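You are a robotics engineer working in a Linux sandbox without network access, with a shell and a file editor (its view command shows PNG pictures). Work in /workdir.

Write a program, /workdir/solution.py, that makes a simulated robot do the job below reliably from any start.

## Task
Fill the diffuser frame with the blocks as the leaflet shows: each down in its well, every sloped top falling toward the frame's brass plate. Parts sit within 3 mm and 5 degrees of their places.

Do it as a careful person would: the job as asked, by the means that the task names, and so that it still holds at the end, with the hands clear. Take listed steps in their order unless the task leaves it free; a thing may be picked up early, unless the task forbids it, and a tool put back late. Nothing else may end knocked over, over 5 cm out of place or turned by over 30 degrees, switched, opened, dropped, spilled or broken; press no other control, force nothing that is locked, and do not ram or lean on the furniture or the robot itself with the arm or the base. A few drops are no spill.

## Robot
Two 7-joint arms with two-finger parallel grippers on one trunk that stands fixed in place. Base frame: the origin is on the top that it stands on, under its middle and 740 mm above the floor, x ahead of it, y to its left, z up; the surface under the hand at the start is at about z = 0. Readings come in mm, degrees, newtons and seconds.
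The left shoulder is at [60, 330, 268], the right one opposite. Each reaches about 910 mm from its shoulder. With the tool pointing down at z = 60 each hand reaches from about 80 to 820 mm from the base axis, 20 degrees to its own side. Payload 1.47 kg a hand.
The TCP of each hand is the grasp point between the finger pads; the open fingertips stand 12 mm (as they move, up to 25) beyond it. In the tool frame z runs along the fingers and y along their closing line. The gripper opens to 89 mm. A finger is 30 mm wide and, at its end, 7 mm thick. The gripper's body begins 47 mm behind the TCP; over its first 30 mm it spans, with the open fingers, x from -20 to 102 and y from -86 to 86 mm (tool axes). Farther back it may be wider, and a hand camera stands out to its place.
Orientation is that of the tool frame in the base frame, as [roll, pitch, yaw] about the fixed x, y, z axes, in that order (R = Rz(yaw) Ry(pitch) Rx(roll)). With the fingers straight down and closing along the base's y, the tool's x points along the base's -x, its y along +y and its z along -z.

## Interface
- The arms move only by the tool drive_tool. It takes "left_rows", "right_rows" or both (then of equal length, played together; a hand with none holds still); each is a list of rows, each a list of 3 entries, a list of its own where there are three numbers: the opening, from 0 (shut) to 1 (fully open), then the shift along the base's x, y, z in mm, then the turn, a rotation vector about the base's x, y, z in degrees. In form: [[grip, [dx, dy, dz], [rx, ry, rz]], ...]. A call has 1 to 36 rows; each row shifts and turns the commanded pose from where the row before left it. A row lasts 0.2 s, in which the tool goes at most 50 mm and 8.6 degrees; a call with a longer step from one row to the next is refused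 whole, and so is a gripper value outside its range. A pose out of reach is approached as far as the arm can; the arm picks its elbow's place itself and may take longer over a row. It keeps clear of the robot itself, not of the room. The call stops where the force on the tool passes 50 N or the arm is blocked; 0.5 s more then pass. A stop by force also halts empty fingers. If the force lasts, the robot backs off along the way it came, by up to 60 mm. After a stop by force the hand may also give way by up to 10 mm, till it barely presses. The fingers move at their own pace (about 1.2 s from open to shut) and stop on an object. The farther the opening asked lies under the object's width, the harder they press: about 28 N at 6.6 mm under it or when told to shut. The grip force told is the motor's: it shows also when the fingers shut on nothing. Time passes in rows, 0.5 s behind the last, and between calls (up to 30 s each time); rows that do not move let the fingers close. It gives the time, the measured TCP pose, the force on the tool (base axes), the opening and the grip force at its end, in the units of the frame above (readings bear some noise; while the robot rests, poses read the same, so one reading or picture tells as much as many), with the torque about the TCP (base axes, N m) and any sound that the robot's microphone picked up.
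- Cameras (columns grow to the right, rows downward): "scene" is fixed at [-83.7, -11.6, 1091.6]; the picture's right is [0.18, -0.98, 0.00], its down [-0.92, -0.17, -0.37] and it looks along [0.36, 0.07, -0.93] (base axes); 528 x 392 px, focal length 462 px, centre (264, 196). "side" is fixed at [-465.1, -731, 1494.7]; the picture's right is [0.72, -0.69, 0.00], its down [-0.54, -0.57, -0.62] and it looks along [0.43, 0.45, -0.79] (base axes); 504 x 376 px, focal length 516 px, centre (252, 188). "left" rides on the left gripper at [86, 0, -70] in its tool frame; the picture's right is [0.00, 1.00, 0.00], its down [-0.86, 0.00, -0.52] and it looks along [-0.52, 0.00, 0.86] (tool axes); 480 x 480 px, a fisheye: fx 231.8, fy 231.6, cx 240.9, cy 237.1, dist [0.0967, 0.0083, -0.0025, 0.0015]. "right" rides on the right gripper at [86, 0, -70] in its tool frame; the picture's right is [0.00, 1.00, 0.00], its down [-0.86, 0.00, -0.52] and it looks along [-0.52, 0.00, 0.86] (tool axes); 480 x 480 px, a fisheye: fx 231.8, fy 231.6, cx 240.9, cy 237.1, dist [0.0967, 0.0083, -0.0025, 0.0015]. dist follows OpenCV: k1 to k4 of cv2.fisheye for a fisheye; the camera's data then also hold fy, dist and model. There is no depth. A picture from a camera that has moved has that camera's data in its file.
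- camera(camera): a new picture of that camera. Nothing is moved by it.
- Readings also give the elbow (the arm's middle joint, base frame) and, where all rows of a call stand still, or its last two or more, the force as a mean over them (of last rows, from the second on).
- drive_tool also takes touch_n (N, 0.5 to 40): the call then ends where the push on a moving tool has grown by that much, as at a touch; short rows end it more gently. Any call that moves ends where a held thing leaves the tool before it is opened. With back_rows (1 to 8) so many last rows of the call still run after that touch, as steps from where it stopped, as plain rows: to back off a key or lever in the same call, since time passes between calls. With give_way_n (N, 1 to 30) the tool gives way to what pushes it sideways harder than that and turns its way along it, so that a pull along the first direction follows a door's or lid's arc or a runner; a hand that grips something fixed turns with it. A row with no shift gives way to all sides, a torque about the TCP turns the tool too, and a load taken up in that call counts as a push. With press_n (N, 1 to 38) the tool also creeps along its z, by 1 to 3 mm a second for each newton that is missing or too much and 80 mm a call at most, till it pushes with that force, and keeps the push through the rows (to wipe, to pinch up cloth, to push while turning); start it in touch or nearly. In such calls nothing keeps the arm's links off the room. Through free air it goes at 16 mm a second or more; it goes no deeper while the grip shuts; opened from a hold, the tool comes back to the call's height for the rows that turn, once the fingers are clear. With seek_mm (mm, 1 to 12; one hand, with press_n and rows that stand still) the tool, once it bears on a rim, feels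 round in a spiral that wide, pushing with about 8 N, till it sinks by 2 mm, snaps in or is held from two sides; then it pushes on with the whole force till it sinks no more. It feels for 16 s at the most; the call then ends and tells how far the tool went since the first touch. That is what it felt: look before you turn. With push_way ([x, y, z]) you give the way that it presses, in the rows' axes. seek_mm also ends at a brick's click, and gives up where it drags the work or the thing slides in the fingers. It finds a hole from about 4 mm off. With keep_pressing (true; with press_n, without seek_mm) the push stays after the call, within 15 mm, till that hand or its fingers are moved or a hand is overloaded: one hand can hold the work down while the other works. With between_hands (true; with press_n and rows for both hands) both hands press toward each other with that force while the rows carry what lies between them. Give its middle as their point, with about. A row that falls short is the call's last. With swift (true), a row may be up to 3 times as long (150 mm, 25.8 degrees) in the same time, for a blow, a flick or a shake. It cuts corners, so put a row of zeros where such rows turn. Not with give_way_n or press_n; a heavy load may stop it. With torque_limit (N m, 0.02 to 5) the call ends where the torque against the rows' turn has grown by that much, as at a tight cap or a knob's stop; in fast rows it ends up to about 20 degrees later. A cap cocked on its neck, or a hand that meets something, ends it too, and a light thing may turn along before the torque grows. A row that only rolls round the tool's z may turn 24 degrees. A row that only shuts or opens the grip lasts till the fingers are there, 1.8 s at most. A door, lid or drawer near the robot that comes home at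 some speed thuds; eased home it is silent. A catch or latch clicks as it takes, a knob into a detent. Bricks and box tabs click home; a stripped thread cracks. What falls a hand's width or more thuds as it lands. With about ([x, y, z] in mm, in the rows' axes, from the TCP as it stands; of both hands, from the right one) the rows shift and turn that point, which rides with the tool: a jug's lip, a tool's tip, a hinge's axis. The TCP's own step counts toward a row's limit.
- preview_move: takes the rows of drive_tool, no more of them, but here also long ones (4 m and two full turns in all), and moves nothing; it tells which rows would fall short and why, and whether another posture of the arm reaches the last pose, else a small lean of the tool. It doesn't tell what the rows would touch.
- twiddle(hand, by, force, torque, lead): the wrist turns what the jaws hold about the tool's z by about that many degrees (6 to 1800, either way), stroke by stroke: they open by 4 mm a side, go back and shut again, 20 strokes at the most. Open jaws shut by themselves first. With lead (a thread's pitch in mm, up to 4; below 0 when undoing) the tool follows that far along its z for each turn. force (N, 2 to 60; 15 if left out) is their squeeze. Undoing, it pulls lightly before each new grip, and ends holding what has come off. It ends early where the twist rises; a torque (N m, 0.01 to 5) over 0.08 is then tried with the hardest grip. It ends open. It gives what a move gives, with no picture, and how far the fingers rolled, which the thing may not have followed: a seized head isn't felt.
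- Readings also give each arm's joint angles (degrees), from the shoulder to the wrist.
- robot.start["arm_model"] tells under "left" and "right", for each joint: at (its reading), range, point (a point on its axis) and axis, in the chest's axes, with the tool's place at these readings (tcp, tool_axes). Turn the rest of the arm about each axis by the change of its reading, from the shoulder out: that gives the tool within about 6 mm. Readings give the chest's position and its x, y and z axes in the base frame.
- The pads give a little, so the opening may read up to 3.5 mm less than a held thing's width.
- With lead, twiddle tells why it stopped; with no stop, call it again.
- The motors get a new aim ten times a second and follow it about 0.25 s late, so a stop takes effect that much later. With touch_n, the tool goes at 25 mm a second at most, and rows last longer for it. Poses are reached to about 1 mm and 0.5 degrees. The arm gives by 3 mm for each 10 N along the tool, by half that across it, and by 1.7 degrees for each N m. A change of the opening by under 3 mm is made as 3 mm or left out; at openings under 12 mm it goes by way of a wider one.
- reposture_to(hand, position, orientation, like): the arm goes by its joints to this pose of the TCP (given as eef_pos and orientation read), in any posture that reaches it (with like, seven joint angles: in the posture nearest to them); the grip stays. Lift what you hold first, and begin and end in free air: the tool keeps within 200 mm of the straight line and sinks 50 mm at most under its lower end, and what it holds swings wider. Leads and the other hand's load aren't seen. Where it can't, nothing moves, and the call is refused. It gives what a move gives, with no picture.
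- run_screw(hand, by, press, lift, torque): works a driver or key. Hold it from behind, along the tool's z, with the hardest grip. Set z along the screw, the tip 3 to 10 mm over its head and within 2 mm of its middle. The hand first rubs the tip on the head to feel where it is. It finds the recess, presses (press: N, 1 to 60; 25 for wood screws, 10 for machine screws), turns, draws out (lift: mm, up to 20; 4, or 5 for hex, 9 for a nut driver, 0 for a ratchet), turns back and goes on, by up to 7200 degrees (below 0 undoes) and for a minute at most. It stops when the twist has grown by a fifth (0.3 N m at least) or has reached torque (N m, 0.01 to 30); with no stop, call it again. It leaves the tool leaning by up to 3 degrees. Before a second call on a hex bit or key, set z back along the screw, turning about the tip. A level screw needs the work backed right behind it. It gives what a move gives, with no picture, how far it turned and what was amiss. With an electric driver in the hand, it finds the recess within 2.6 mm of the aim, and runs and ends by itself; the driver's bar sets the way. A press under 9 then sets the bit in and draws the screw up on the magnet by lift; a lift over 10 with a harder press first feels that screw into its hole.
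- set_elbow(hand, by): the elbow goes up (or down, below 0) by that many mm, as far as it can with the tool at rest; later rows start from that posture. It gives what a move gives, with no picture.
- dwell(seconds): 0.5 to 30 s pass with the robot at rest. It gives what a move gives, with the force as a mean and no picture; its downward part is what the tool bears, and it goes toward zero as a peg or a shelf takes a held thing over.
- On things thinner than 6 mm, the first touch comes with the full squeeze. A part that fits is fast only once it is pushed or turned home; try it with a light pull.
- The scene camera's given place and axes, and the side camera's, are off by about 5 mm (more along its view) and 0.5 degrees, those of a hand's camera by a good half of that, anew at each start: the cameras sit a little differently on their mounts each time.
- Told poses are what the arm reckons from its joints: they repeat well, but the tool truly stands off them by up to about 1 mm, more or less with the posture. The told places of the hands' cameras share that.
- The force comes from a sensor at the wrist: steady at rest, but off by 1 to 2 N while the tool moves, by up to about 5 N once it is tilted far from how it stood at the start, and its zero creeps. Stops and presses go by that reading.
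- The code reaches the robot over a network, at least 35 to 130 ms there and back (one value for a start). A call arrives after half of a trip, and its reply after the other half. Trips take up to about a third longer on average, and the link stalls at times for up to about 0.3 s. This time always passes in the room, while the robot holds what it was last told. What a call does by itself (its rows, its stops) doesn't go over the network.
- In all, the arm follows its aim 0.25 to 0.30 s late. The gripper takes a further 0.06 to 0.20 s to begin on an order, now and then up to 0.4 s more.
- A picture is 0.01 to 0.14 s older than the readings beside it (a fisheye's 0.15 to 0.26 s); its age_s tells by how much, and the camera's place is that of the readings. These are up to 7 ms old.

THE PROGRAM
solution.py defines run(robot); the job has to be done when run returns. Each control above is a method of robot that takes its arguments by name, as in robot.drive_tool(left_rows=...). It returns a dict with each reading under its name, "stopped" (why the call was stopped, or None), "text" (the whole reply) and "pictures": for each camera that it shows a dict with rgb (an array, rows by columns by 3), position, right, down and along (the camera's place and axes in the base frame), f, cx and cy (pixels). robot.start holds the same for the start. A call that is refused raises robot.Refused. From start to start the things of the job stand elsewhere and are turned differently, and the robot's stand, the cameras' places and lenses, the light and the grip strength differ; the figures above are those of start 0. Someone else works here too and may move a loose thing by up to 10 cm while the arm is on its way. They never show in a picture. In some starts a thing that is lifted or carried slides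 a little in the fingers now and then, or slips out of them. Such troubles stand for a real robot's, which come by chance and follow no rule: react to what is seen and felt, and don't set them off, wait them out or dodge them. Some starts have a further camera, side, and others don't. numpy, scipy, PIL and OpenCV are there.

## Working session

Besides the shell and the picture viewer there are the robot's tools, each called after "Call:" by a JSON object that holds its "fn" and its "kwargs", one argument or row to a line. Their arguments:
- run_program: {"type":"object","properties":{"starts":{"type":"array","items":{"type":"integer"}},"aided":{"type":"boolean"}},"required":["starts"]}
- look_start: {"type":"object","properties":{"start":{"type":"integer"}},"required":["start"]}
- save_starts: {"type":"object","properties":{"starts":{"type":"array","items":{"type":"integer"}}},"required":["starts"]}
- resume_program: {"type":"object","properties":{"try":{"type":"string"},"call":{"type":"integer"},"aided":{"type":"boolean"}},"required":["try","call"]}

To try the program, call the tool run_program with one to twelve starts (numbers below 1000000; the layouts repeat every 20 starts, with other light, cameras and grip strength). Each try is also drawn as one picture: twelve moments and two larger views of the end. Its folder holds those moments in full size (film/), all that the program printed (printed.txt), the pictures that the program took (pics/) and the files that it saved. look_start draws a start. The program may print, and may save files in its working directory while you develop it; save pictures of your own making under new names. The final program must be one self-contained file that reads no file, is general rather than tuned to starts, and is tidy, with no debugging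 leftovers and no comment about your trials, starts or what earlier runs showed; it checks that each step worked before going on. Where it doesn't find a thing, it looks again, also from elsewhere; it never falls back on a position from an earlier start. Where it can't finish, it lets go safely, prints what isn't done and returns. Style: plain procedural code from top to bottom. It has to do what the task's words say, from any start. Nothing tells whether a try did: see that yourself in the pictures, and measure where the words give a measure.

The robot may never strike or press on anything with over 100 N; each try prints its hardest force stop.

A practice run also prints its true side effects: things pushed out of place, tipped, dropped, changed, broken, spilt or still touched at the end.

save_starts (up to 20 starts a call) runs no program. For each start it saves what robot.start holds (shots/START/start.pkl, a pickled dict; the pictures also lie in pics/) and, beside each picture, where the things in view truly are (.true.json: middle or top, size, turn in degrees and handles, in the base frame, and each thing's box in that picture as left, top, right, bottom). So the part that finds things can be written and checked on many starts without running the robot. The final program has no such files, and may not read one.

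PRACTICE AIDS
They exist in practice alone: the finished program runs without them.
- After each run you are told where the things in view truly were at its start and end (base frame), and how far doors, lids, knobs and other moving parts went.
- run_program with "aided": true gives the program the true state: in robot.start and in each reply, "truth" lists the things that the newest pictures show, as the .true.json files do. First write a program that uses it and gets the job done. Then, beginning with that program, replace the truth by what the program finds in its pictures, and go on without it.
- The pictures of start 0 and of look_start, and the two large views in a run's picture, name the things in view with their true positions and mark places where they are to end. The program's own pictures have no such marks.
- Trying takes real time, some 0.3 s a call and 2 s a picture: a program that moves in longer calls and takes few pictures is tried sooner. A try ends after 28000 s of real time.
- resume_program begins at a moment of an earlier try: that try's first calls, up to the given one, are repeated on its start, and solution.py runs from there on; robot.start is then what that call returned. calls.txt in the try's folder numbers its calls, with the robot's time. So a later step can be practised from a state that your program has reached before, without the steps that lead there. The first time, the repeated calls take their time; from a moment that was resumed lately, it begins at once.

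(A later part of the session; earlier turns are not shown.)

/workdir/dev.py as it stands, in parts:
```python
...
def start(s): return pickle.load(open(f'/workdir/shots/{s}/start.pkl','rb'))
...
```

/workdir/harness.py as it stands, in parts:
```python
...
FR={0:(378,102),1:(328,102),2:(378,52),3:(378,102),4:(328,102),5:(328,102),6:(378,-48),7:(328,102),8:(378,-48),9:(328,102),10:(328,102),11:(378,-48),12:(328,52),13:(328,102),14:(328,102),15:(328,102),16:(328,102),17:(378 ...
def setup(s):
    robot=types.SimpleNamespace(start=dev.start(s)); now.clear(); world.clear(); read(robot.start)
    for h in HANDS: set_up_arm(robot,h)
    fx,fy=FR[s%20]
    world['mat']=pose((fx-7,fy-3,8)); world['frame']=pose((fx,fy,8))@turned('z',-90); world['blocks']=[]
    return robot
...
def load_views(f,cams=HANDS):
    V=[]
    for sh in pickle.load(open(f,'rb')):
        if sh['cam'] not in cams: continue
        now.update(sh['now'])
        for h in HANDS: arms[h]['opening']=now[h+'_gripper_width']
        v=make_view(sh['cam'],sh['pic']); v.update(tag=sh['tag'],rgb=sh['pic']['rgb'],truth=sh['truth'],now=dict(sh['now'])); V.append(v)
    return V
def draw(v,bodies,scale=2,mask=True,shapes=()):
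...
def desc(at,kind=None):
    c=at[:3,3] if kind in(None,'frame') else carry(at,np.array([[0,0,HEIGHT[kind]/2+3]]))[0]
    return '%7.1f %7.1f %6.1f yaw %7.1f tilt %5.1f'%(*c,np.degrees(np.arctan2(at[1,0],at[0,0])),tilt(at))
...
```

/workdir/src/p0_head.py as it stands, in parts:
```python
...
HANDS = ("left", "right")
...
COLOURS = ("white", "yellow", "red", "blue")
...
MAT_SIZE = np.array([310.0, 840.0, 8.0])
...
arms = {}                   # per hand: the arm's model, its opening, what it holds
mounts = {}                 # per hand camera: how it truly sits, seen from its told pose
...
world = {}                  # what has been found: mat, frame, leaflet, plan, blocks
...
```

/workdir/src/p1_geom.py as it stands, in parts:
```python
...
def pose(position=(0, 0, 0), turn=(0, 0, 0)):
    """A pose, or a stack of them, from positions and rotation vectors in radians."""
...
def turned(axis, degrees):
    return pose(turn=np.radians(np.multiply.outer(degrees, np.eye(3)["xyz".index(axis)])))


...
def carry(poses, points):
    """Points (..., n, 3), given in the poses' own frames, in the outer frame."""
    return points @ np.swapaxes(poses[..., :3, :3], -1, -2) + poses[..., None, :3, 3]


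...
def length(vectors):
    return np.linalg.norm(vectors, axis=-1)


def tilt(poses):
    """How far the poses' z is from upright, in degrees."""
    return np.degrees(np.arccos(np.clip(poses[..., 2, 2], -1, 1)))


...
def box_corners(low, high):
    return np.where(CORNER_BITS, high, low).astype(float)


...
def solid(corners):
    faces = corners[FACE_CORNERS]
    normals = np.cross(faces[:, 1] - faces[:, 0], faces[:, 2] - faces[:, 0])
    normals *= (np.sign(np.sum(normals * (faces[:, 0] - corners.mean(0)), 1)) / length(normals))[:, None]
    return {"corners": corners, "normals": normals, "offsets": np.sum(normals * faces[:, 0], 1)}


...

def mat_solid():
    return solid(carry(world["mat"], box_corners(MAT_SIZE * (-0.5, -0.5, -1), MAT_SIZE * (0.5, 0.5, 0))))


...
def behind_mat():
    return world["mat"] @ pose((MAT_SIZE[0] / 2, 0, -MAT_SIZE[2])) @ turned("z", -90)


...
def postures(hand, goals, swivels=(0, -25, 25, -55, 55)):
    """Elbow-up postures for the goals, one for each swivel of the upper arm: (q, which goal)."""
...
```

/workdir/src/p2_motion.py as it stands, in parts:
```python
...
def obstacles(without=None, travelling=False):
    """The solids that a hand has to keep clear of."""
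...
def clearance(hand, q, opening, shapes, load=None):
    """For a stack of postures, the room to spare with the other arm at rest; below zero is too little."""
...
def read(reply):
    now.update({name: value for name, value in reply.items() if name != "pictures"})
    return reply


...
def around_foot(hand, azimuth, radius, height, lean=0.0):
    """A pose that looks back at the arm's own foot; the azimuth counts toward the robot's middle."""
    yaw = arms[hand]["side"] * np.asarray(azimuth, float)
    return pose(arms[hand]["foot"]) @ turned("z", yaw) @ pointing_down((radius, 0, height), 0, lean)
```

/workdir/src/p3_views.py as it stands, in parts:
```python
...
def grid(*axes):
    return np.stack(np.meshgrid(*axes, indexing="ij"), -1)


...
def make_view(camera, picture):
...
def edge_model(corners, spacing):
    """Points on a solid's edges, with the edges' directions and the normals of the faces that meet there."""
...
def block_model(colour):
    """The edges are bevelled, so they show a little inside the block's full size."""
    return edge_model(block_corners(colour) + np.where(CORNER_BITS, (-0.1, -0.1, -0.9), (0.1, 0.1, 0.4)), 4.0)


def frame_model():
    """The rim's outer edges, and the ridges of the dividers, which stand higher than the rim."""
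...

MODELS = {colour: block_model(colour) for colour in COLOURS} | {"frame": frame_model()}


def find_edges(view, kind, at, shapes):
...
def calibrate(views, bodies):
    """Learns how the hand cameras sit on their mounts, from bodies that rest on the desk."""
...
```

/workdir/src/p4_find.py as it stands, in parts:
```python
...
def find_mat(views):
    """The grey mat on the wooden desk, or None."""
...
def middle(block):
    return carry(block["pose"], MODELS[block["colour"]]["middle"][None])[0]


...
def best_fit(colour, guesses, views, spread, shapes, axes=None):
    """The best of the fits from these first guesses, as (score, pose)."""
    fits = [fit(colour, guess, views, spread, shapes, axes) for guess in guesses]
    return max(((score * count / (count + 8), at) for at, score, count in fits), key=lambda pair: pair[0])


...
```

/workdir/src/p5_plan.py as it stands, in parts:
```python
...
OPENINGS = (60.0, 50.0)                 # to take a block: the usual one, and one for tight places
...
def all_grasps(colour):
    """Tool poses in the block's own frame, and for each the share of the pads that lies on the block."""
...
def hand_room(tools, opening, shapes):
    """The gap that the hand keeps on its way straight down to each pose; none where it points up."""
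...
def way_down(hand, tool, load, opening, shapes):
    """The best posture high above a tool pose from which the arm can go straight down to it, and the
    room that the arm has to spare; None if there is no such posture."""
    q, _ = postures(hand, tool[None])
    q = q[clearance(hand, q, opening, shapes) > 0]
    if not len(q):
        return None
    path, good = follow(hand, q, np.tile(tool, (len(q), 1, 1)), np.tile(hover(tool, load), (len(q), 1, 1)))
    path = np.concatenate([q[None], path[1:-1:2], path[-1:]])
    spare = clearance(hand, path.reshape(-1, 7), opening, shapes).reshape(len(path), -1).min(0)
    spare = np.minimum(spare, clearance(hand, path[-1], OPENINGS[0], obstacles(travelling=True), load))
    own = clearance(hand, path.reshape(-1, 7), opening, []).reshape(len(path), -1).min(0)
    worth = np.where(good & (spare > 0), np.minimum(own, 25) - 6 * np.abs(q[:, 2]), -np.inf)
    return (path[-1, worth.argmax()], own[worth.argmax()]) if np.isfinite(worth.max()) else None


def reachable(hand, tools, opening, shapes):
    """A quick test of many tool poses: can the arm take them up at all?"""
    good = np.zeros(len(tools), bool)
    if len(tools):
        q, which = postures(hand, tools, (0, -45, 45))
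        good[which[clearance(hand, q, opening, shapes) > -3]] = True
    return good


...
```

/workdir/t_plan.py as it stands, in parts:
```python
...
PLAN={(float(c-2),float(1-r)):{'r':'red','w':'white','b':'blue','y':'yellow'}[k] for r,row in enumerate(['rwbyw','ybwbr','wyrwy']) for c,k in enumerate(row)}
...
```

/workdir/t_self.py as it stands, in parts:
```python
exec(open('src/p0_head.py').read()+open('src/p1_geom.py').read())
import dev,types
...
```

```bash
cd /workdir; cat exp1.py; cat survey_exp.py; cat t_find.py; cat t_dbg.py; time python t_plan.py 5
```

```text
import pickle
def run(robot):
    np.set_printoptions(precision=2,suppress=True,linewidth=170)
    read(robot.start)
    for h in HANDS: set_up_arm(robot,h)
    T={tuple(t['centre']):t for t in robot.start['truth']}
    W=[t for t in T.values() if t['size'][2]==46]
    fx,fy=378,102
    world['mat']=pose((fx-7,fy-3,8)); world['frame']=pose((fx,fy,8))@turned('z',-90); world['blocks']=[]
    c=box_corners((fx+140,fy-270,0),(fx+360,fy+270,270)); c[[1,3],0]+=180; world['leaflet']=c
    shots=[]
    def shot(c,tag):
        robot.dwell(seconds=0.5)
        r=read(robot.camera(camera=c)); shots.append(dict(cam=c,tag=tag,pic=r['pictures'][c],now={k:v for k,v in now.items() if k not in('truth','arm_model','text')},truth=r.get('truth')))
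    def st(tag,r=None):
        print(tag,np.array(now[h+'_eef_pos']),np.array(now[h+'_orientation']),'F',now[h+'_wrist_force'],'M',now[h+'_moment'],'w',now[h+'_gripper_width'],now[h+'_gripper_force'],'t',now['t'],r)
    for h in HANDS: travel_to(robot,h,around_foot(h,[-15,0,10],230,340))
    h='right'
    w=min(W,key=lambda t:(t['centre'][1]>fy,-t['centre'][0])); print(w)
    B=pose((w['centre'][0],w['centre'][1],8))@turned('z',w['yaw'])
    # camera toward the low side if possible
    for y in (-90,90):
        G=B@pointing_down((0,0,40-17+24),y)
        P=world['frame']@pose((0,0,WELL_FLOOR))@pointing_down((0,0,40-17+24),y)
        q,_=postures(h,np.array([raised(G,120)])); q2,_=postures(h,np.array([raised(P,120)]))
        if len(q) and len(q2): break
    print(y)
    travel_to(robot,h,raised(G,140)); st('hover')
    set_fingers(robot,h,60); st('fingers'); shot(h,'hover')
    st('near',drive(robot,h,raised(G,50))); shot(h,'near')
    st('down',drive(robot,h,G,touch_n=8)); st('corr',drive(robot,h,G)); shot(h,'at')
    set_fingers(robot,h,0); st('shut'); shot(h,'shut')
    arms[h]['load']={'grip':np.linalg.inv(G)@B,'colour':'white'}
    st('up',drive(robot,h,raised(G,150))); shot(h,'up')
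    travel_to(robot,h,raised(P,150)); st('over'); shot(h,'over')
    st('low',drive(robot,h,raised(P,30))); st('corr',drive(robot,h,raised(P,28))); shot(h,'low')
    for dx,dy in [(12,12),(4,0),(3,0),(2,0),(0,0)]:
        Q=pose((dx,dy,0))@P
        drive(robot,h,raised(Q,28)); drive(robot,h,raised(Q,28)); st('ready %d %d'%(dx,dy))
        r=drive(robot,h,raised(Q,-8),step=3,touch_n=5); st('  probe',r); print(now['text'][:300])
        shot(h,'probe')
        if (dx,dy)==(0,0): break
        drive(robot,h,raised(tool_pose(h),P[2,3]+28-tool_pose(h)[2,3]))
    # play in the well
    drive(robot,h,raised(P,3)); st('in well')
    for d in [(6,0,0),(-6,0,0),(0,6,0),(0,-6,0)]:
        r=drive(robot,h,pose(d)@raised(P,3),step=0.7,touch_n=3); st('  side %s'%(d,),r)
        drive(robot,h,raised(P,3))
    st('seat',drive(robot,h,raised(P,-6),step=1,touch_n=3))
    arms[h]['load']=None
    set_fingers(robot,h,50); st('open'); shot(h,'open')
    drive(robot,h,raised(P,120)); shot(h,'after')
    print([t for t in now['truth'] if abs(t['centre'][0]-fx)<20 and abs(t['centre'][1]-fy)<20])
    pickle.dump(shots,open('shots.pkl','wb'))
import pickle
def run(robot):
    np.set_printoptions(precision=1,suppress=True,linewidth=170)
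    read(robot.start)
    for h in HANDS: set_up_arm(robot,h)
    T={tuple(t['centre']):t for t in robot.start['truth']}
    W=[t['centre'] for t in T.values() if t['size'][2]==46]
    # frame from the white blocks' fixed pattern
    fx=max(w[0] for w in W)+9; fy=min(w[1] for w in W)+195
    world['mat']=pose((fx-7,fy-3,8)); world['frame']=pose((fx,fy,8))@turned('z',-90); world['blocks']=[]
    c=box_corners((fx+140,fy-270,0),(fx+360,fy+270,270)); c[[1,3],0]+=180; world['leaflet']=c
    shots=[]
    def shot(c,tag):
        r=robot.camera(camera=c); shots.append(dict(cam=c,tag=tag,pic=r['pictures'][c],now={k:v for k,v in now.items() if k not in('truth','arm_model','text')},truth=r.get('truth')))
    def go(h,g,tag):
        try:
            t=now['t']; travel_to(robot,h,g); return True
        except Trouble as e: print(h,tag,e)
    park={'left':lambda:around_foot('left',[-15,0,10],230,340),'right':lambda:around_foot('right',[-15,0,10],230,340)}
    for h in HANDS: go(h,park[h](),'park')
    shot('scene','parked'); shot('side','parked')
    for h in HANDS:
        for az,r,z in [([-30,-20,-10,0],260,280),([20],370,290),([65,55],300,280)]:
            if go(h,around_foot(h,az,r,z),'survey'): shot(h,'survey')
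        s=arms[h]['side']
        for yaw,d,z,lean in [(90*s,-10,200,0),(165*s,30,170,0),(-90*s,-10,200,0),(-10*s,0,230,-15)]:
            g=pose((fx,fy,0))@turned('z',yaw)@pointing_down((d,0,z+10),0,lean)
            if go(h,np.array([g,raised(g,40)]),'frame'): shot(h,'frame')
        if h=='right':
            if go(h,np.array([pointing_down((fx+10,fy-100,z),y,-15) for z in (200,240) for y in (180,160)]),'leaflet'): shot(h,'leaflet')
        go(h,park[h](),'park')
    pickle.dump(shots,open('shots.pkl','wb'))
exec(open('harness.py').read())
def match(s):
    T=tblocks(dev.truth(s))
    for b in world['blocks']:
        c=carry(b['pose'],np.array([[0,0,HEIGHT[b['colour']]/2+2.9]]))[0]
        t=min(T,key=lambda t:length(c-t['t']['centre'])); e=c-t['t']['centre']
        dy=(np.degrees(np.arctan2(b['pose'][1,0],b['pose'][0,0]))-t['t']['yaw']+180)%360-180
        bad=length(e)>3.5 or t['colour']!=b['colour'] or abs(tilt(b['pose'])-t['tilt'])>4 or (t['tilt']<45 and abs(dy)>4)
        if bad or b['score']<.55 or t['tilt']>0: print('   ','BAD' if bad else '   ',b['colour'],desc(b['pose'],b['colour']),'score %.2f'%b['score'],t['t']['centre'],t['t']['yaw'],t['tilt'],e.round(1))
    print('    missing',[missing(c) for c in COLOURS])
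if __name__=='__main__':
  for s in map(int,sys.argv[1:]):
    setup(s); mounts.clear(); t=time.time()
    V=load_views(glob.glob(f'runs/00[56]_start{s}/shots.pkl')[0]); t1=time.time()
    F=find_frame(V); print(s,FR[s],desc(F),time.time()-t1)
    fr={'colour':'frame','pose':F}
    calibrate(V,[fr]); print('   ',desc(fr['pose'])); showmounts(); world['frame']=fr['pose']
    t1=time.time(); find_blocks(V); print('   blocks',time.time()-t1); match(s)
exec(open('t_plan.py').read().split("VERB=False")[0])
s=5; setup(s); V=load_views('runs/006_start5/shots.pkl'); blocks=pickle.load(open('/tmp/blocks5.pkl','rb'))
world.update(plan=PLAN,failed=[],blocks=blocks,leaflet=behind_mat()@pose((-30,5,0)))
b=[b for b in blocks if middle(b)[1]>560][0]; print(b['pose'].round(2).tolist())
G,share=all_grasps('red'); P=b['pose']@G
for name,sh in (('all',obstacles(without=b)),('nowall',obstacles(without=b)[1:])):
    r=hand_room(P,50,sh); print(name,len(G),(r>2).sum(),r.max())
v=V[0]; im=draw(v,[('red',b['pose'])],3,False)
W=furniture_solid(*WALLS[0])['corners']
for z in (0,100,200):
  for p in project(v,np.c_[np.linspace(W[0,0],500,80),np.full(80,W[0,1]),np.full(80,z)]): cv2.circle(im,tuple(int(x*3) for x in p),2,(0,255,255),-1)
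D=furniture_solid(*DESK)['corners']
for p in project(v,np.c_[np.linspace(D[0,0],500,80),np.full(80,D[7,1]),np.full(80,0)]): cv2.circle(im,tuple(int(x*3) for x in p),2,(255,0,255),-1)
mont([im[:1100,:900]],'/tmp/m.png',1,1)
5
  white  right   317.6   -92.6   31.0 yaw   179.4 tilt   0.0 lean   0>  0 across depth 25.1 open 60 cost -4.6 (2.0, 1.0) 1.6s
  white  left    317.6   298.4   31.0 yaw  -174.1 tilt   0.0 lean   0>  0 across depth 25.1 open 60 cost -4.6 (-2.0, -1.0) 1.9s
  white  right   222.7   -92.5   31.0 yaw   -94.3 tilt   0.0 lean   0>  0 across depth 25.1 open 60 cost -4.5 (1.0, -1.0) 1.6s
  white  left    222.7   298.7   31.0 yaw  -174.7 tilt   0.0 lean   8>  8 along  depth 19.1 open 60 cost -2.4 (-1.0, 1.0) 6.2s
  white  left    222.6   384.1   31.0 yaw   -93.0 tilt   0.0 lean   8>  8 across depth 20.0 open 60 cost -3.1 (0.0, 0.0) 1.0s
  yellow right   413.2   -92.8   43.5 yaw     1.2 tilt   0.0 lean   0>  0 along  depth 29.1 open 60 cost -4.4 (1.0, 1.0) 4.1s
  yellow left    317.6   383.6   43.5 yaw    89.4 tilt   0.0 lean   0>  0 across depth 46.1 open 60 cost -4.6 (-2.0, 0.0) 2.9s
  yellow right   318.0  -264.1   43.5 yaw   -90.1 tilt   0.0 lean   0>  0 along  depth 46.1 open 60 cost -4.4 (2.0, -1.0) 2.5s
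  yellow left    123.7   438.6   20.0 yaw   -63.7 tilt  90.0 lean  30> 30 across depth 26.9 open 60 cost -4.1   140.5   146.0   20.0 yaw   -90.0 tilt  90.0 2.0s
  yellow left    105.0   146.0   20.0 yaw   -90.0 tilt  90.0 lean  30> 60 across depth 35.6 open 60 cost -3.6   123.0   116.0    0.0 yaw   -90.0 tilt   0.0 2.5s
  yellow left    123.0   116.0   35.5 yaw   -90.0 tilt   0.0 lean   0>  0 along  depth 38.6 open 60 cost -4.7 (-1.0, -1.0) 2.2s
  red    right   317.8  -178.5   56.0 yaw     5.2 tilt   0.0 lean   0>  0 across depth 56.1 open 60 cost -4.6 (2.0, 0.0) 4.5s
  red    right   413.2  -178.5   56.0 yaw  -177.5 tilt   0.0 lean   0>  0 along  depth 51.1 open 60 cost -4.3 (0.0, -1.0) 4.1s
  STUCK red ['  153.2   585.9   20.0 yaw   -60.4 tilt  90.0']
  blue   left    412.8   382.7   68.5 yaw    -6.5 tilt   0.0 lean   0>  0 along  depth 46.1 open 60 cost -4.5 (-1.0, 0.0) 3.0s
  blue   right    75.1  -203.6   60.5 yaw  -114.6 tilt   0.0 lean   8>  8 along  depth 30.0 open 60 cost -3.5 (1.0, 0.0) 2.7s
  blue   right    82.6  -154.7   20.0 yaw    64.1 tilt  90.0 lean  30> 60 along  depth 60.6 open 60 cost -3.6   333.0  -154.0    8.0 yaw   -90.0 tilt   0.0 3.1s
  blue   right   333.0  -154.0   68.5 yaw   -90.0 tilt   0.0 lean   0>  0 along  depth 36.1 open 60 cost -4.4 (0.0, 1.0) 2.9s
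real	0m52.282s
user	0m51.670s
sys	0m2.481s
```

```bash
cd /workdir; cat > t_dbg.py <<'EOF'
exec(open('t_plan.py').read().split("VERB=False")[0])
s=5; setup(s); blocks=pickle.load(open('/tmp/blocks5.pkl','rb'))
world.update(plan=PLAN,failed=[],blocks=blocks,leaflet=behind_mat()@pose((-30,5,0)))
for h in HANDS:
    q,w=postures(h,around_foot(h,[-15,0,10],230,340)); sp=clearance(h,q,89,obstacles(travelling=True)); arms[h]['rest']=q[np.argmin(np.where(sp>3,3*w+np.abs(q[:,2]),99))]
b=[b for b in blocks if middle(b)[1]>560][0]; print(b['pose'].round(2).tolist())
print([(bb['colour'],middle(bb).round()) for bb in blocks if length(middle(bb)-middle(b))<260])
G,share=all_grasps('red'); P=b['pose']@G; sh=obstacles(without=b)
r=hand_room(P,50,sh)
X=turned('x',180)
for i in np.flatnonzero(r>2):
    load={'colour':'red','grip':np.linalg.inv(G[i])}
    q,_=postures('left',P[i][None]); 
    print(i,'room %.1f share %.2f'%(r[i],share[i]),'lean',tilt(P[i]@X).round(),'pos',G[i][:3,3].round(),'z in block',G[i][:3,2].round(2).tolist(),'x',G[i][:3,0].round(2).tolist(),len(q),clearance('left',q,50,sh).round(),way_down('left',P[i],load,50,sh) is not None)
EOF
python t_dbg.py
```

```text
[[0.0, 0.9, -0.45, 174.61], [-0.0, 0.45, 0.9, 542.91], [1.0, -0.0, 0.0, 19.98], [0.0, 0.0, 0.0, 1.0]]
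[('yellow', array([318., 384.,  40.])), ('red', array([155., 583.,  20.])), ('white', array([223., 384.,  28.])), ('yellow', array([127., 440.,  20.]))]
21 room 14.2 share 0.68 lean 0.0 pos [18.  0. 16.] z in block [-1.0, -0.0, -0.0] x [0.0, 0.0, -1.0] 5 [13. 13. 13. 13. 13.] False
22 room 9.2 share 0.79 lean 0.0 pos [13.  0. 16.] z in block [-1.0, -0.0, -0.0] x [0.0, 0.0, -1.0] 5 [8. 8. 8. 8. 8.] False
23 room 4.2 share 0.95 lean 0.0 pos [ 8.  0. 16.] z in block [-1.0, -0.0, -0.0] x [0.0, 0.0, -1.0] 5 [3. 3. 3. 3. 3.] False
27 room 11.2 share 0.67 lean 15.0 pos [17.  0. 11.] z in block [-0.97, -0.0, 0.26] x [-0.26, 0.0, -0.97] 4 [10. 10. 10. -3.] False
28 room 6.4 share 0.79 lean 15.0 pos [12.  0. 13.] z in block [-0.97, -0.0, 0.26] x [-0.26, 0.0, -0.97] 4 [ 5.  5.  5. -2.] False
33 room 8.5 share 0.64 lean 30.0 pos [15.  0.  7.] z in block [-0.87, -0.0, 0.5] x [-0.5, 0.0, -0.87] 4 [7. 7. 7. 7.] False
34 room 4.1 share 0.77 lean 30.0 pos [11.  0. 10.] z in block [-0.87, -0.0, 0.5] x [-0.5, 0.0, -0.87] 4 [3. 3. 3. 3.] False
144 room 8.5 share 0.64 lean 30.0 pos [15. -0.  7.] z in block [-0.87, 0.0, 0.5] x [0.5, -0.0, 0.87] 4 [7. 7. 7. 7.] False
145 room 4.1 share 0.77 lean 30.0 pos [11. -0. 10.] z in block [-0.87, 0.0, 0.5] x [0.5, -0.0, 0.87] 4 [3. 3. 3. 3.] False
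150 room 6.3 share 0.63 lean 45.0 pos [13. -0.  3.] z in block [-0.71, 0.0, 0.71] x [0.71, -0.0, 0.71] 5 [5. 5. 5. 5. 1.] False
151 room 2.7 share 0.76 lean 45.0 pos [ 9. -0.  7.] z in block [-0.71, 0.0, 0.71] x [0.71, -0.0, 0.71] 5 [2. 2. 2. 2. 2.] False
260 room 11.2 share 0.71 lean 15.0 pos [17.  0. 40.] z in block [-0.97, -0.0, 0.26] x [-0.26, 0.0, -0.97] 5 [10. 10. 10. 10.  6.] False
261 room 6.4 share 0.83 lean 15.0 pos [12.  0. 42.] z in block [-0.97, -0.0, 0.26] x [-0.26, 0.0, -0.97] 3 [5. 5. 5.] False
266 room 8.5 share 0.77 lean 30.0 pos [15.  0. 36.] z in block [-0.87, -0.0, 0.5] x [-0.5, 0.0, -0.87] 4 [7. 7. 7. 7.] False
267 room 4.1 share 0.88 lean 30.0 pos [11.  0. 39.] z in block [-0.87, -0.0, 0.5] x [-0.5, 0.0, -0.87] 4 [3. 3. 3. 3.] False
389 room 6.3 share 0.84 lean 45.0 pos [13. -0. 32.] z in block [-0.71, 0.0, 0.71] x [0.71, -0.0, 0.71] 5 [5. 5. 5. 5. 5.] False
390 room 2.7 share 0.92 lean 45.0 pos [ 9. -0. 36.] z in block [-0.71, 0.0, 0.71] x [0.71, -0.0, 0.71] 5 [2. 2. 2. 2. 2.] False
395 room 4.7 share 0.92 lean 60.0 pos [ 9. -0. 30.] z in block [-0.5, 0.0, 0.87] x [0.87, -0.0, 0.5] 0 [] False
396 room 2.2 share 0.96 lean 60.0 pos [ 6. -0. 34.] z in block [-0.5, 0.0, 0.87] x [0.87, -0.0, 0.5] 0 [] False
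516 room 7.7 share 0.71 lean 15.0 pos [17.  0. 55.] z in block [-0.97, -0.0, 0.26] x [-0.26, 0.0, -0.97] 3 [7. 7. 7.] False
517 room 6.4 share 0.83 lean 15.0 pos [12.  0. 57.] z in block [-0.97, -0.0, 0.26] x [-0.26, 0.0, -0.97] 3 [5. 5. 5.] False
522 room 8.5 share 0.77 lean 30.0 pos [15.  0. 51.] z in block [-0.87, -0.0, 0.5] x [-0.5, 0.0, -0.87] 4 [7. 7. 7. 7.] False
523 room 4.1 share 0.88 lean 30.0 pos [11.  0. 54.] z in block [-0.87, -0.0, 0.5] x [-0.5, 0.0, -0.87] 4 [3. 3. 3. 3.] False
650 room 6.3 share 0.84 lean 45.0 pos [13. -0. 47.] z in block [-0.71, 0.0, 0.71] x [0.71, -0.0, 0.71] 5 [5. 5. 5. 5. 5.] False
651 room 2.7 share 0.92 lean 45.0 pos [ 9. -0. 51.] z in block [-0.71, 0.0, 0.71] x [0.71, -0.0, 0.71] 5 [2. 2. 2. 2. 2.] False
```

```bash
cd /workdir; cut -c1-260 runs/007_start0/printed.txt | grep -v "^t:" | head -70; ls runs/007_start0/pics | head -40; cat mont.py
```

```text
{'name': 'diffuser block', 'centre': [369.0, -93.0, 31.0], 'size': [40.0, 40.0, 46.0], 'yaw': -180.0, 'tilt': 0, 'foot_top_z': [8.0, 54.0]}
-90
hover [368.4 -92.3 195. ] [-179.8    0.4   90. ] F [0.2, 0.5, 0.2] M [-0.05, 0.03, 0.0] w 88.7 0.1 t 10.4 None
fingers [368.8 -93.1 195. ] [-179.9    0.2   90.2] F [0.0, 0.1, -0.2] M [-0.02, 0.01, 0.0] w 60.1 0.1 t 12.0 None
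near [369.5 -92.8 104.9] [-180.    -0.2   89.7] F [0.2, 0.2, 0.3] M [-0.01, 0.03, 0.0] w 60.1 0.1 t 14.4 None
down [369.2 -93.1  55. ] [-179.9   -0.2   90.2] F [0.2, -0.1, 0.3] M [0.01, 0.05, 0.0] w 60.1 0.1 t 18.1 None
corr [369.  -93.2  54.7] [179.9   0.3  89.7] F [-0.1, -0.2, 0.2] M [0.03, -0.01, 0.0] w 60.1 0.0 t 19.0 None
shut [369.2 -93.1  54.8] [179.9   0.3  89.7] F [-0.1, -0.2, 0.4] M [0.04, 0.0, 0.01] w 40.0 27.0 t 21.7 None
up [368.1 -93.6 204.8] [179.8   0.1  90.2] F [0.3, 0.1, -0.5] M [-0.02, 0.04, 0.0] w 40.0 27.5 t 24.5 None
over [378.5 102.1 212.6] [180.    0.3 180. ] F [0.0, 0.0, -0.4] M [0.0, 0.0, 0.0] w 40.0 27.6 t 27.9 None
low [378.1 102.2  93.4] [179.9  -0.1 179.8] F [0.1, -0.2, -0.2] M [0.04, 0.01, 0.0] w 40.0 27.0 t 30.5 None
corr [377.5 102.3  90.6] [180.   -0.2 179.9] F [0.1, 0.1, -0.1] M [-0.01, 0.02, 0.0] w 40.0 27.1 t 31.3 None
ready 12 12 [389.2 113.4  92.4] [-179.6   -0.4 -179.8] F [-6.3, -6.2, 7.0] M [-0.27, 0.22, 0.11] w 40.0 27.4 t 34.2 None
  probe [389.3 113.3  92.6] [-179.9   -0.1 -179.8] F [-2.0, -1.4, 2.0] M [-0.14, 0.1, -0.01] w 40.0 27.0 t 35.4 stopped in row 3 (right hand): the force on the tool changed by as much as was asked; the commanded pose now lies on the row's line, as far along as
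left_eef_pos: [282.0, 389.8, 339.8]
left_orientation: [-179.9, 0.0, 15.1]
left_wrist_force: [0.0, 0.0, -0.3]
left_moment: [0.0, 0.0, 0.01]
left_gripper_width: 88.7
left_gripper_force: 0.1
left_joint angles: [-14.8, -48.9, -0.1, 137.4, -0.2, 91.5, 0.2]
left_elbow: [-120.2, 282.1, 500.0]
right
ready 4 0 [382.  101.7  91.5] [179.8   0.4 179.8] F [2.0, 5.1, 2.9] M [0.2, -0.07, -0.09] w 40.0 27.2 t 38.9 None
  probe [383.3 101.2  91.2] [179.9   0.  179.9] F [0.3, -0.7, 0.5] M [-0.05, 0.01, 0.01] w 40.0 27.2 t 40.1 stopped in row 3 (right hand): the force on the tool changed by as much as was asked; the commanded pose now lies on the row's line, as far along as the
left_eef_pos: [282.0, 389.8, 339.8]
left_orientation: [-179.9, 0.0, 15.1]
left_wrist_force: [0.0, 0.1, -0.4]
left_moment: [-0.03, 0.0, 0.0]
left_gripper_width: 88.7
left_gripper_force: 0.1
left_joint angles: [-14.8, -48.9, -0.1, 137.4, -0.2, 91.5, 0.2]
left_elbow: [-120.1, 281.9, 500.1]
righ
ready 3 0 [380.9 101.8  91.3] [-179.9    0.   180. ] F [0.3, -3.5, 2.4] M [-0.15, 0.02, 0.06] w 40.0 27.8 t 43.7 None
  probe [381.2 102.2  91.6] [-179.8   -0.2 -179.8] F [0.3, -1.7, 0.7] M [-0.08, 0.0, 0.03] w 40.0 26.8 t 44.9 stopped in row 3 (right hand): the force on the tool changed by as much as was asked; the commanded pose now lies on the row's line, as far along as t
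left_eef_pos: [282.0, 389.8, 339.8]
left_orientation: [-179.9, 0.0, 15.1]
left_wrist_force: [0.0, 0.1, -0.3]
left_moment: [-0.01, 0.0, 0.0]
left_gripper_width: 88.7
left_gripper_force: 0.1
left_joint angles: [-14.8, -48.9, -0.1, 137.4, -0.2, 91.5, 0.2]
left_elbow: [-120.1, 281.9, 500.1]
righ
ready 2 0 [380.6 101.9  91.2] [179.8   0.1 179.8] F [1.1, -3.1, 1.9] M [-0.15, -0.03, 0.05] w 40.0 27.5 t 48.5 None
  probe [380.5 101.8  91.2] [179.8   0.2 179.8] F [1.2, -2.4, 1.4] M [-0.14, -0.04, 0.04] w 40.0 26.7 t 49.6 stopped in row 3 (right hand): the force on the tool changed by as much as was asked; the commanded pose now lies on the row's line, as far along as th
left_eef_pos: [282.0, 389.8, 339.8]
left_orientation: [-179.9, 0.0, 15.1]
left_wrist_force: [-0.1, 0.1, -0.4]
left_moment: [-0.01, -0.01, 0.0]
left_gripper_width: 88.7
left_gripper_force: 0.1
left_joint angles: [-14.8, -48.9, -0.1, 137.4, -0.2, 91.5, 0.2]
left_elbow: [-120.0, 282.1, 499.9]
r
ready 0 0 [378.  102.7  92.4] [179.8   0.1 180. ] F [4.8, -0.9, 2.4] M [-0.02, -0.23, 0.0] w 40.0 27.5 t 53.2 None
  probe [378.4 102.3  91.7] [179.8  -0.1 180. ] F [0.7, -1.1, 0.5] M [-0.03, 0.0, 0.01] w 40.0 27.4 t 54.4 stopped in row 3 (right hand): the force on the tool changed by as much as was asked; the commanded pose now lies on the row's line, as far along as the 
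left_eef_pos: [282.0, 389.8, 339.8]
left_orientation: [-179.9, 0.0, 15.1]
left_wrist_force: [-0.2, 0.1, -0.3]
left_moment: [-0.02, -0.02, 0.0]
left_gripper_width: 88.7
left_gripper_force: 0.0
left_joint angles: [-14.8, -48.9, -0.1, 137.4, -0.2, 91.5, 0.2]
left_elbow: [-120.0, 282.1, 499.9]
r
in well [380.2 102.   76. ] [179.9  -0.2 180. ] F [-3.5, -9.8, 19.0] M [-0.29, 0.17, 0.03] w 40.0 27.4 t 56.3 None
  side (6, 0, 0) [380.  101.9  76.1] [179.9  -0.1 180. ] F [-0.6, -1.5, 1.7] M [-0.01, -0.03, -0.01] w 40.0 27.1 t 57.9 stopped in row 5 (right hand): the force on the tool changed by as much as was asked; the commanded pose now lies on the row's line, as far 
  side (-6, 0, 0) [380.  102.1  76.1] [179.9  -0.1 180. ] F [-0.4, -1.3, 1.9] M [-0.01, -0.03, -0.01] w 40.0 27.2 t 59.9 stopped in row 3 (right hand): the force on the tool changed by as much as was asked; the commanded pose now lies on the row's line, as far
000_left.json
000_left.png
000_right.json
000_right.png
000_scene.json
000_scene.png
000_side.json
000_side.png
008_right.json
008_right.png
012_right.json
012_right.png
017_right.json
017_right.png
020_right.json
020_right.png
024_right.json
024_right.png
027_right.json
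027_right.png
032_right.json
032_right.png
038_right.json
038_right.png
044_right.json
044_right.png
051_right.json
051_right.png
058_right.json
058_right.png
065_right.json
065_right.png
080_right.json
080_right.png
084_right.json
084_right.png
import sys
from PIL import Image
def mont(files,out,cols=2,scale=1.5,rot=False):
    ims=[Image.open(f).convert('RGB') if isinstance(f,str) else Image.fromarray(f) for f in files]
    if rot: ims=[i.rotate(180) for i in ims]
    ims=[i.resize((int(i.width*scale),int(i.height*scale)),Image.LANCZOS) for i in ims]
    w=max(i.width for i in ims);h=max(i.height for i in ims)
    rows=(len(ims)+cols-1)//cols
    M=Image.new('RGB',(w*cols,h*rows))
    for k,i in enumerate(ims): M.paste(i,((k%cols)*w,(k//cols)*h))
    M.save(out)
if __name__=='__main__':
    mont(sys.argv[4:],sys.argv[1],int(sys.argv[2]),float(sys.argv[3]))
```

```bash
cd /workdir; python mont.py /tmp/m.png 3 1.0 runs/007_start0/pics/008_right.png runs/007_start0/pics/012_right.png runs/007_start0/pics/020_right.png runs/007_start0/pics/024_right.png runs/007_start0/pics/027_right.png runs/007_start0/pics/032_right.png
```

```text
(no output)
```

View /tmp/m.png

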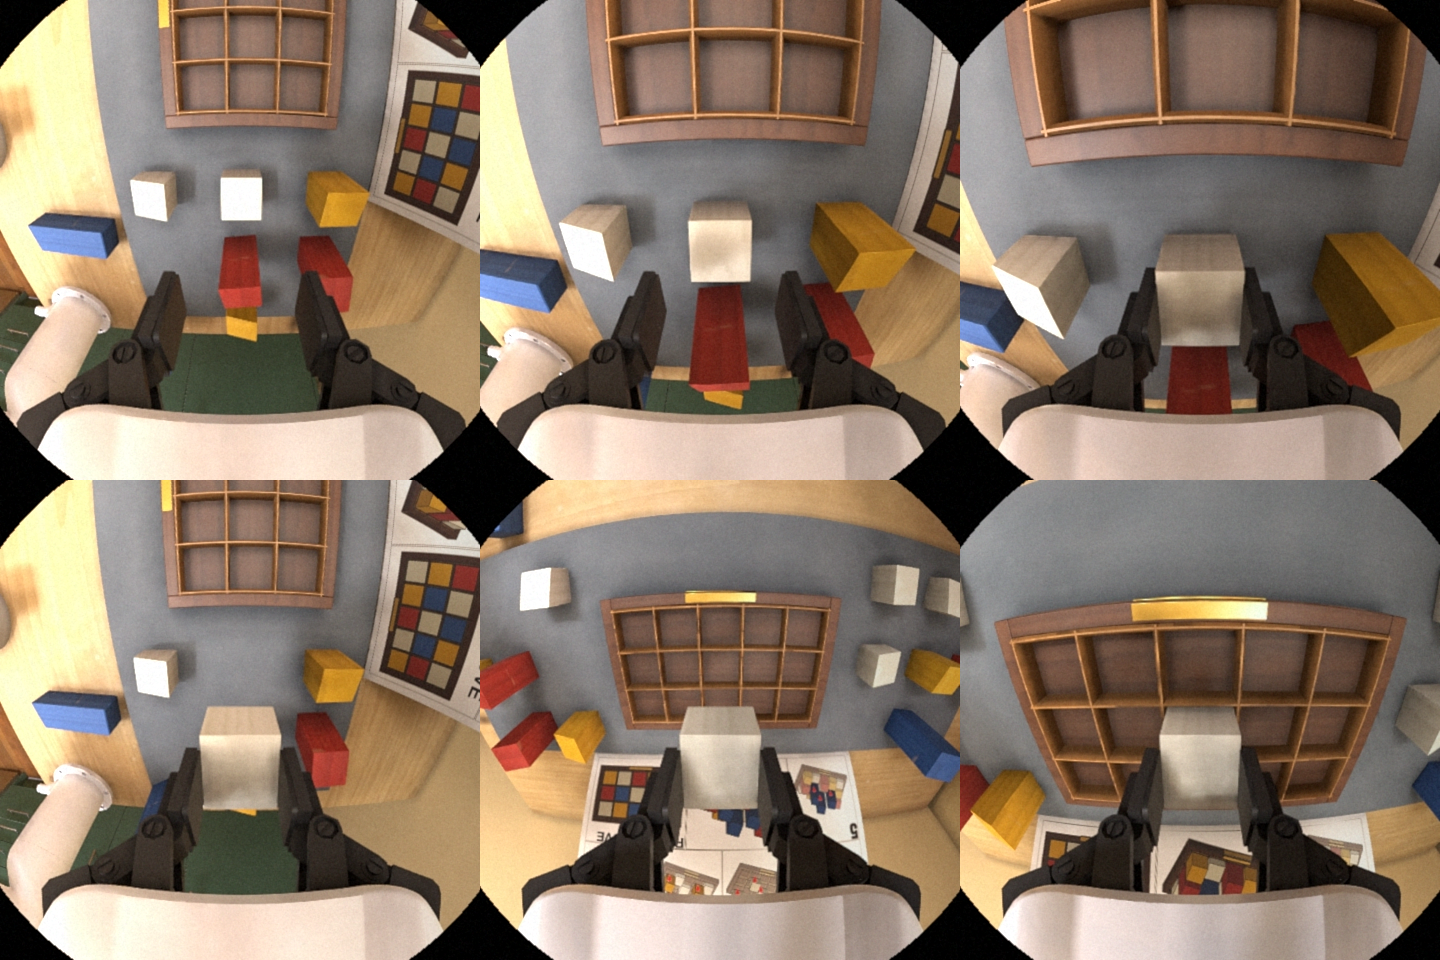

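```bash
cd /workdir; python - <<'EOF'
import re
p='src/p5_plan.py'; s=open(p).read()
old=s[s.index("    spare = clearance(hand, path.reshape(-1, 7), opening, shapes)"):s.index("def reachable")]
new='''    spare, own = (clearance(hand, path.reshape(-1, 7), opening, near).reshape(len(path), -1).min(0)
                  for near in (shapes, []))
    spare = np.min([spare, clearance(hand, path[-1], opening, obstacles(travelling=True)),
                    clearance(hand, path[-1], OPENINGS[0], [], load)], 0)
    worth = np.where(good & (spare > 0), np.minimum(own, 25) - 6 * np.abs(q[:, 2]), -np.inf)
    return (path[-1, worth.argmax()], own[worth.argmax()]) if np.isfinite(worth.max()) else None


'''
s=s.replace(old,new); open(p,'w').write(s)
p='src/p3_views.py'; s=open(p).read()
s=s.replace('''MODELS = {colour: block_model(colour) for colour in COLOURS} | {"frame": frame_model()}
''','''MODELS = {colour: block_model(colour) for colour in COLOURS}
MODELS.update(frame=frame_model(), mat=edge_model(MAT_CORNERS, 15.0))
''')
open(p,'w').write(s)
p='src/p1_geom.py'; s=open(p).read()
s=s.replace('''def mat_solid():
    return solid(carry(world["mat"], box_corners(MAT_SIZE * (-0.5, -0.5, -1), MAT_SIZE * (0.5, 0.5, 0))))
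''','''MAT_CORNERS = box_corners(MAT_SIZE * (-0.5, -0.5, -1), MAT_SIZE * (0.5, 0.5, 0))


def mat_solid():
    return solid(carry(world["mat"], MAT_CORNERS))
''')
open(p,'w').write(s)
EOF
cat > t_mat2.py <<'EOF'
exec(open('harness.py').read())
for s in (5,6,8,9,12,15,17):
    robot=setup(s); mounts.clear(); true=world.pop('mat')
    V0=[make_view(c,p) for c,p in robot.start['pictures'].items()]
    world['mat']=find_mat(V0); m0=world['mat']
    V=load_views(glob.glob(f'runs/00[56]_start{s}/shots.pkl')[0])
    t=time.time()
    guesses=world['mat']@pose(grid([-12,0,12],[-12,0,12],[0]).reshape(-1,3))
    sc,m=best_fit('mat',guesses,V,RESTING,())
    print(s,desc(m0@np.linalg.inv(true)@pose((0,0,0))) if 0 else (m0[:2,3]-FR[s]).round(1),'->',(m[:2,3]-FR[s]).round(1),desc(m),'%.2f %.1fs'%(sc,time.time()-t))
EOF
python t_mat2.py; python t_plan.py 5 | grep -i "red\|stuck"; python - <<'EOF'
import pickle
S=pickle.load(open('/workdir/runs/007_start0/shots.pkl','rb'))
for s in S[3:8]: print(s['tag'],[t for t in s['truth'] if t['size'][2]==46 and t['centre'][2]>32 or 'block' not in t['name']])
EOF
```

```text
5 [-8.  3.] -> [-9.1  0.9]   318.9   102.9    7.9 yaw     0.3 tilt   0.0 0.27 1.0s
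6 [-3. -2.] -> [-8. -4.]   370.0   -52.0    8.0 yaw    -0.0 tilt   0.0 0.33 1.0s
8 [-8. -2.] -> [-7.2 -3.9]   370.8   -51.9    8.0 yaw    -0.0 tilt   0.0 0.33 0.7s
9 [-13.  -7.] -> [-7.6  4.3]   320.4   106.3    7.9 yaw     0.2 tilt   0.0 0.35 0.9s
12 [-8.  3.] -> [-8.9  0.8]   319.1    52.8    7.9 yaw    -0.1 tilt   0.0 0.39 0.7s
15 [-8.  3.] -> [-9.4  2.1]   318.6   104.1    7.9 yaw     0.3 tilt   0.0 0.36 0.9s
17 [-8. -2.] -> [-9.3  0.2]   368.7   102.2    8.0 yaw     0.1 tilt   0.0 0.34 1.4s
  red    right   317.8  -178.5   56.0 yaw     5.2 tilt   0.0 lean   0>  0 across depth 56.1 open 60 cost -4.6 (2.0, 0.0) 2.6s
  red    right   413.2  -178.5   56.0 yaw  -177.5 tilt   0.0 lean   0>  0 along  depth 51.1 open 60 cost -4.3 (0.0, -1.0) 2.1s
  red    left    153.2   585.9   20.0 yaw   -60.4 tilt  90.0 lean   0>  0 along  depth 74.0 open 60 cost -4.8   393.0  -169.0   28.0 yaw     0.0 tilt  90.0 0.8s
  red    right   345.0  -169.0   28.0 yaw     0.0 tilt  90.0 lean  15> 75 along  depth 47.9 open 60 cost -3.6   333.0  -154.0    8.0 yaw   -90.0 tilt   0.0 1.5s
  red    right   333.0  -154.0   56.0 yaw   -90.0 tilt   0.0 lean   0>  0 across depth 36.1 open 60 cost -4.2 (-2.0, 1.0) 1.3s
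shut [{'name': 'diffuser frame', 'centre': [378.0, 102.0, 22.0], 'size': [254.0, 165.0, 28.0], 'yaw': -90.0, 'tilt': 0, 'foot_top_z': [8.0, 36.0]}]
up [{'name': 'diffuser block', 'centre': [368.0, -94.0, 169.0], 'size': [40.0, 40.0, 46.0], 'yaw': 180.0, 'tilt': 3, 'foot_top_z': [145.0, 193.0]}, {'name': 'diffuser frame', 'centre': [378.0, 102.0, 22.0], 'size': [254.0, 165.0, 28.0], 'yaw': -90.0, 'tilt': 0, 'foot_top_z': [8.0, 36.0]}]
over [{'name': 'diffuser block', 'centre': [379.0, 102.0, 177.0], 'size': [40.0, 40.0, 46.0], 'yaw': -90.0, 'tilt': 3, 'foot_top_z': [153.0, 202.0]}, {'name': 'diffuser frame', 'centre': [378.0, 102.0, 22.0], 'size': [254.0, 165.0, 28.0], 'yaw': -90.0, 'tilt': 0, 'foot_top_z': [8.0, 36.0]}]
low [{'name': 'diffuser block', 'centre': [378.0, 102.0, 56.0], 'size': [40.0, 40.0, 46.0], 'yaw': -90.0, 'tilt': 3, 'foot_top_z': [32.0, 80.0]}, {'name': 'diffuser frame', 'centre': [378.0, 102.0, 22.0], 'size': [254.0, 165.0, 28.0], 'yaw': -90.0, 'tilt': 0, 'foot_top_z': [8.0, 36.0]}]
probe [{'name': 'diffuser block', 'centre': [389.0, 113.0, 58.0], 'size': [40.0, 40.0, 46.0], 'yaw': -90.0, 'tilt': 2, 'foot_top_z': [34.0, 81.0]}, {'name': 'diffuser frame', 'centre': [387.0, 111.0, 22.0], 'size': [254.0, 165.0, 28.0], 'yaw': -90.0, 'tilt': 0, 'foot_top_z': [8.0, 36.0]}]
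```

```bash
cd /workdir; cat > t_mat2.py <<'EOF'
exec(open('harness.py').read())
for s in (5,6,9,17):
    robot=setup(s); mounts.clear()
    V=load_views(glob.glob(f'runs/00[56]_start{s}/shots.pkl')[0])
    fr={'colour':'frame','pose':world['frame']}; calibrate(V,[fr])
    res=[]
    for a in (302,306,310,314,318):
      for b in (824,832,836,840,844,848,856):
        for h in (8,):
          MODELS['mat']=edge_model(box_corners((-a/2,-b/2,-h),(a/2,b/2,0)),15.0)
          m,sc,n=fit('mat',pose((FR[s][0]-8,FR[s][1],8)),V,RESTING)
          res.append((round(sc,2),a,b,h,(m[:2,3]-FR[s]).round(1).tolist()))
    print(s,sorted(res)[::-1][:5])
ims=[draw(v,[('mat',m)],1,False) for v in V[:6]]
EOF
python t_mat2.py
```

```text
5 [(np.float64(0.49), 310, 840, 8, [-10.3, 1.1]), (np.float64(0.49), 310, 836, 8, [-10.3, -0.4]), (np.float64(0.47), 310, 844, 8, [-10.3, 0.5]), (np.float64(0.47), 310, 832, 8, [-10.3, -1.6]), (np.float64(0.46), 310, 824, 8, [-10.3, -6.6])]
6 [(np.float64(0.53), 310, 836, 8, [-8.1, -1.8]), (np.float64(0.52), 310, 840, 8, [-8.1, -1.0]), (np.float64(0.51), 310, 844, 8, [-8.1, 1.1]), (np.float64(0.51), 310, 832, 8, [-8.1, -3.0]), (np.float64(0.5), 310, 848, 8, [-8.1, 3.4])]
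9 [(np.float64(0.48), 310, 840, 8, [-9.1, 1.4]), (np.float64(0.48), 310, 836, 8, [-9.1, 0.6]), (np.float64(0.47), 310, 832, 8, [-9.1, -1.6]), (np.float64(0.46), 310, 848, 8, [-9.1, 5.3]), (np.float64(0.46), 310, 844, 8, [-9.1, 1.5])]
17 [(np.float64(0.39), 310, 840, 8, [-8.8, 0.3]), (np.float64(0.39), 310, 836, 8, [-8.9, -1.7]), (np.float64(0.39), 310, 832, 8, [-8.9, -2.5]), (np.float64(0.38), 310, 844, 8, [-8.8, 0.4]), (np.float64(0.38), 310, 824, 8, [-8.8, -5.6])]
```

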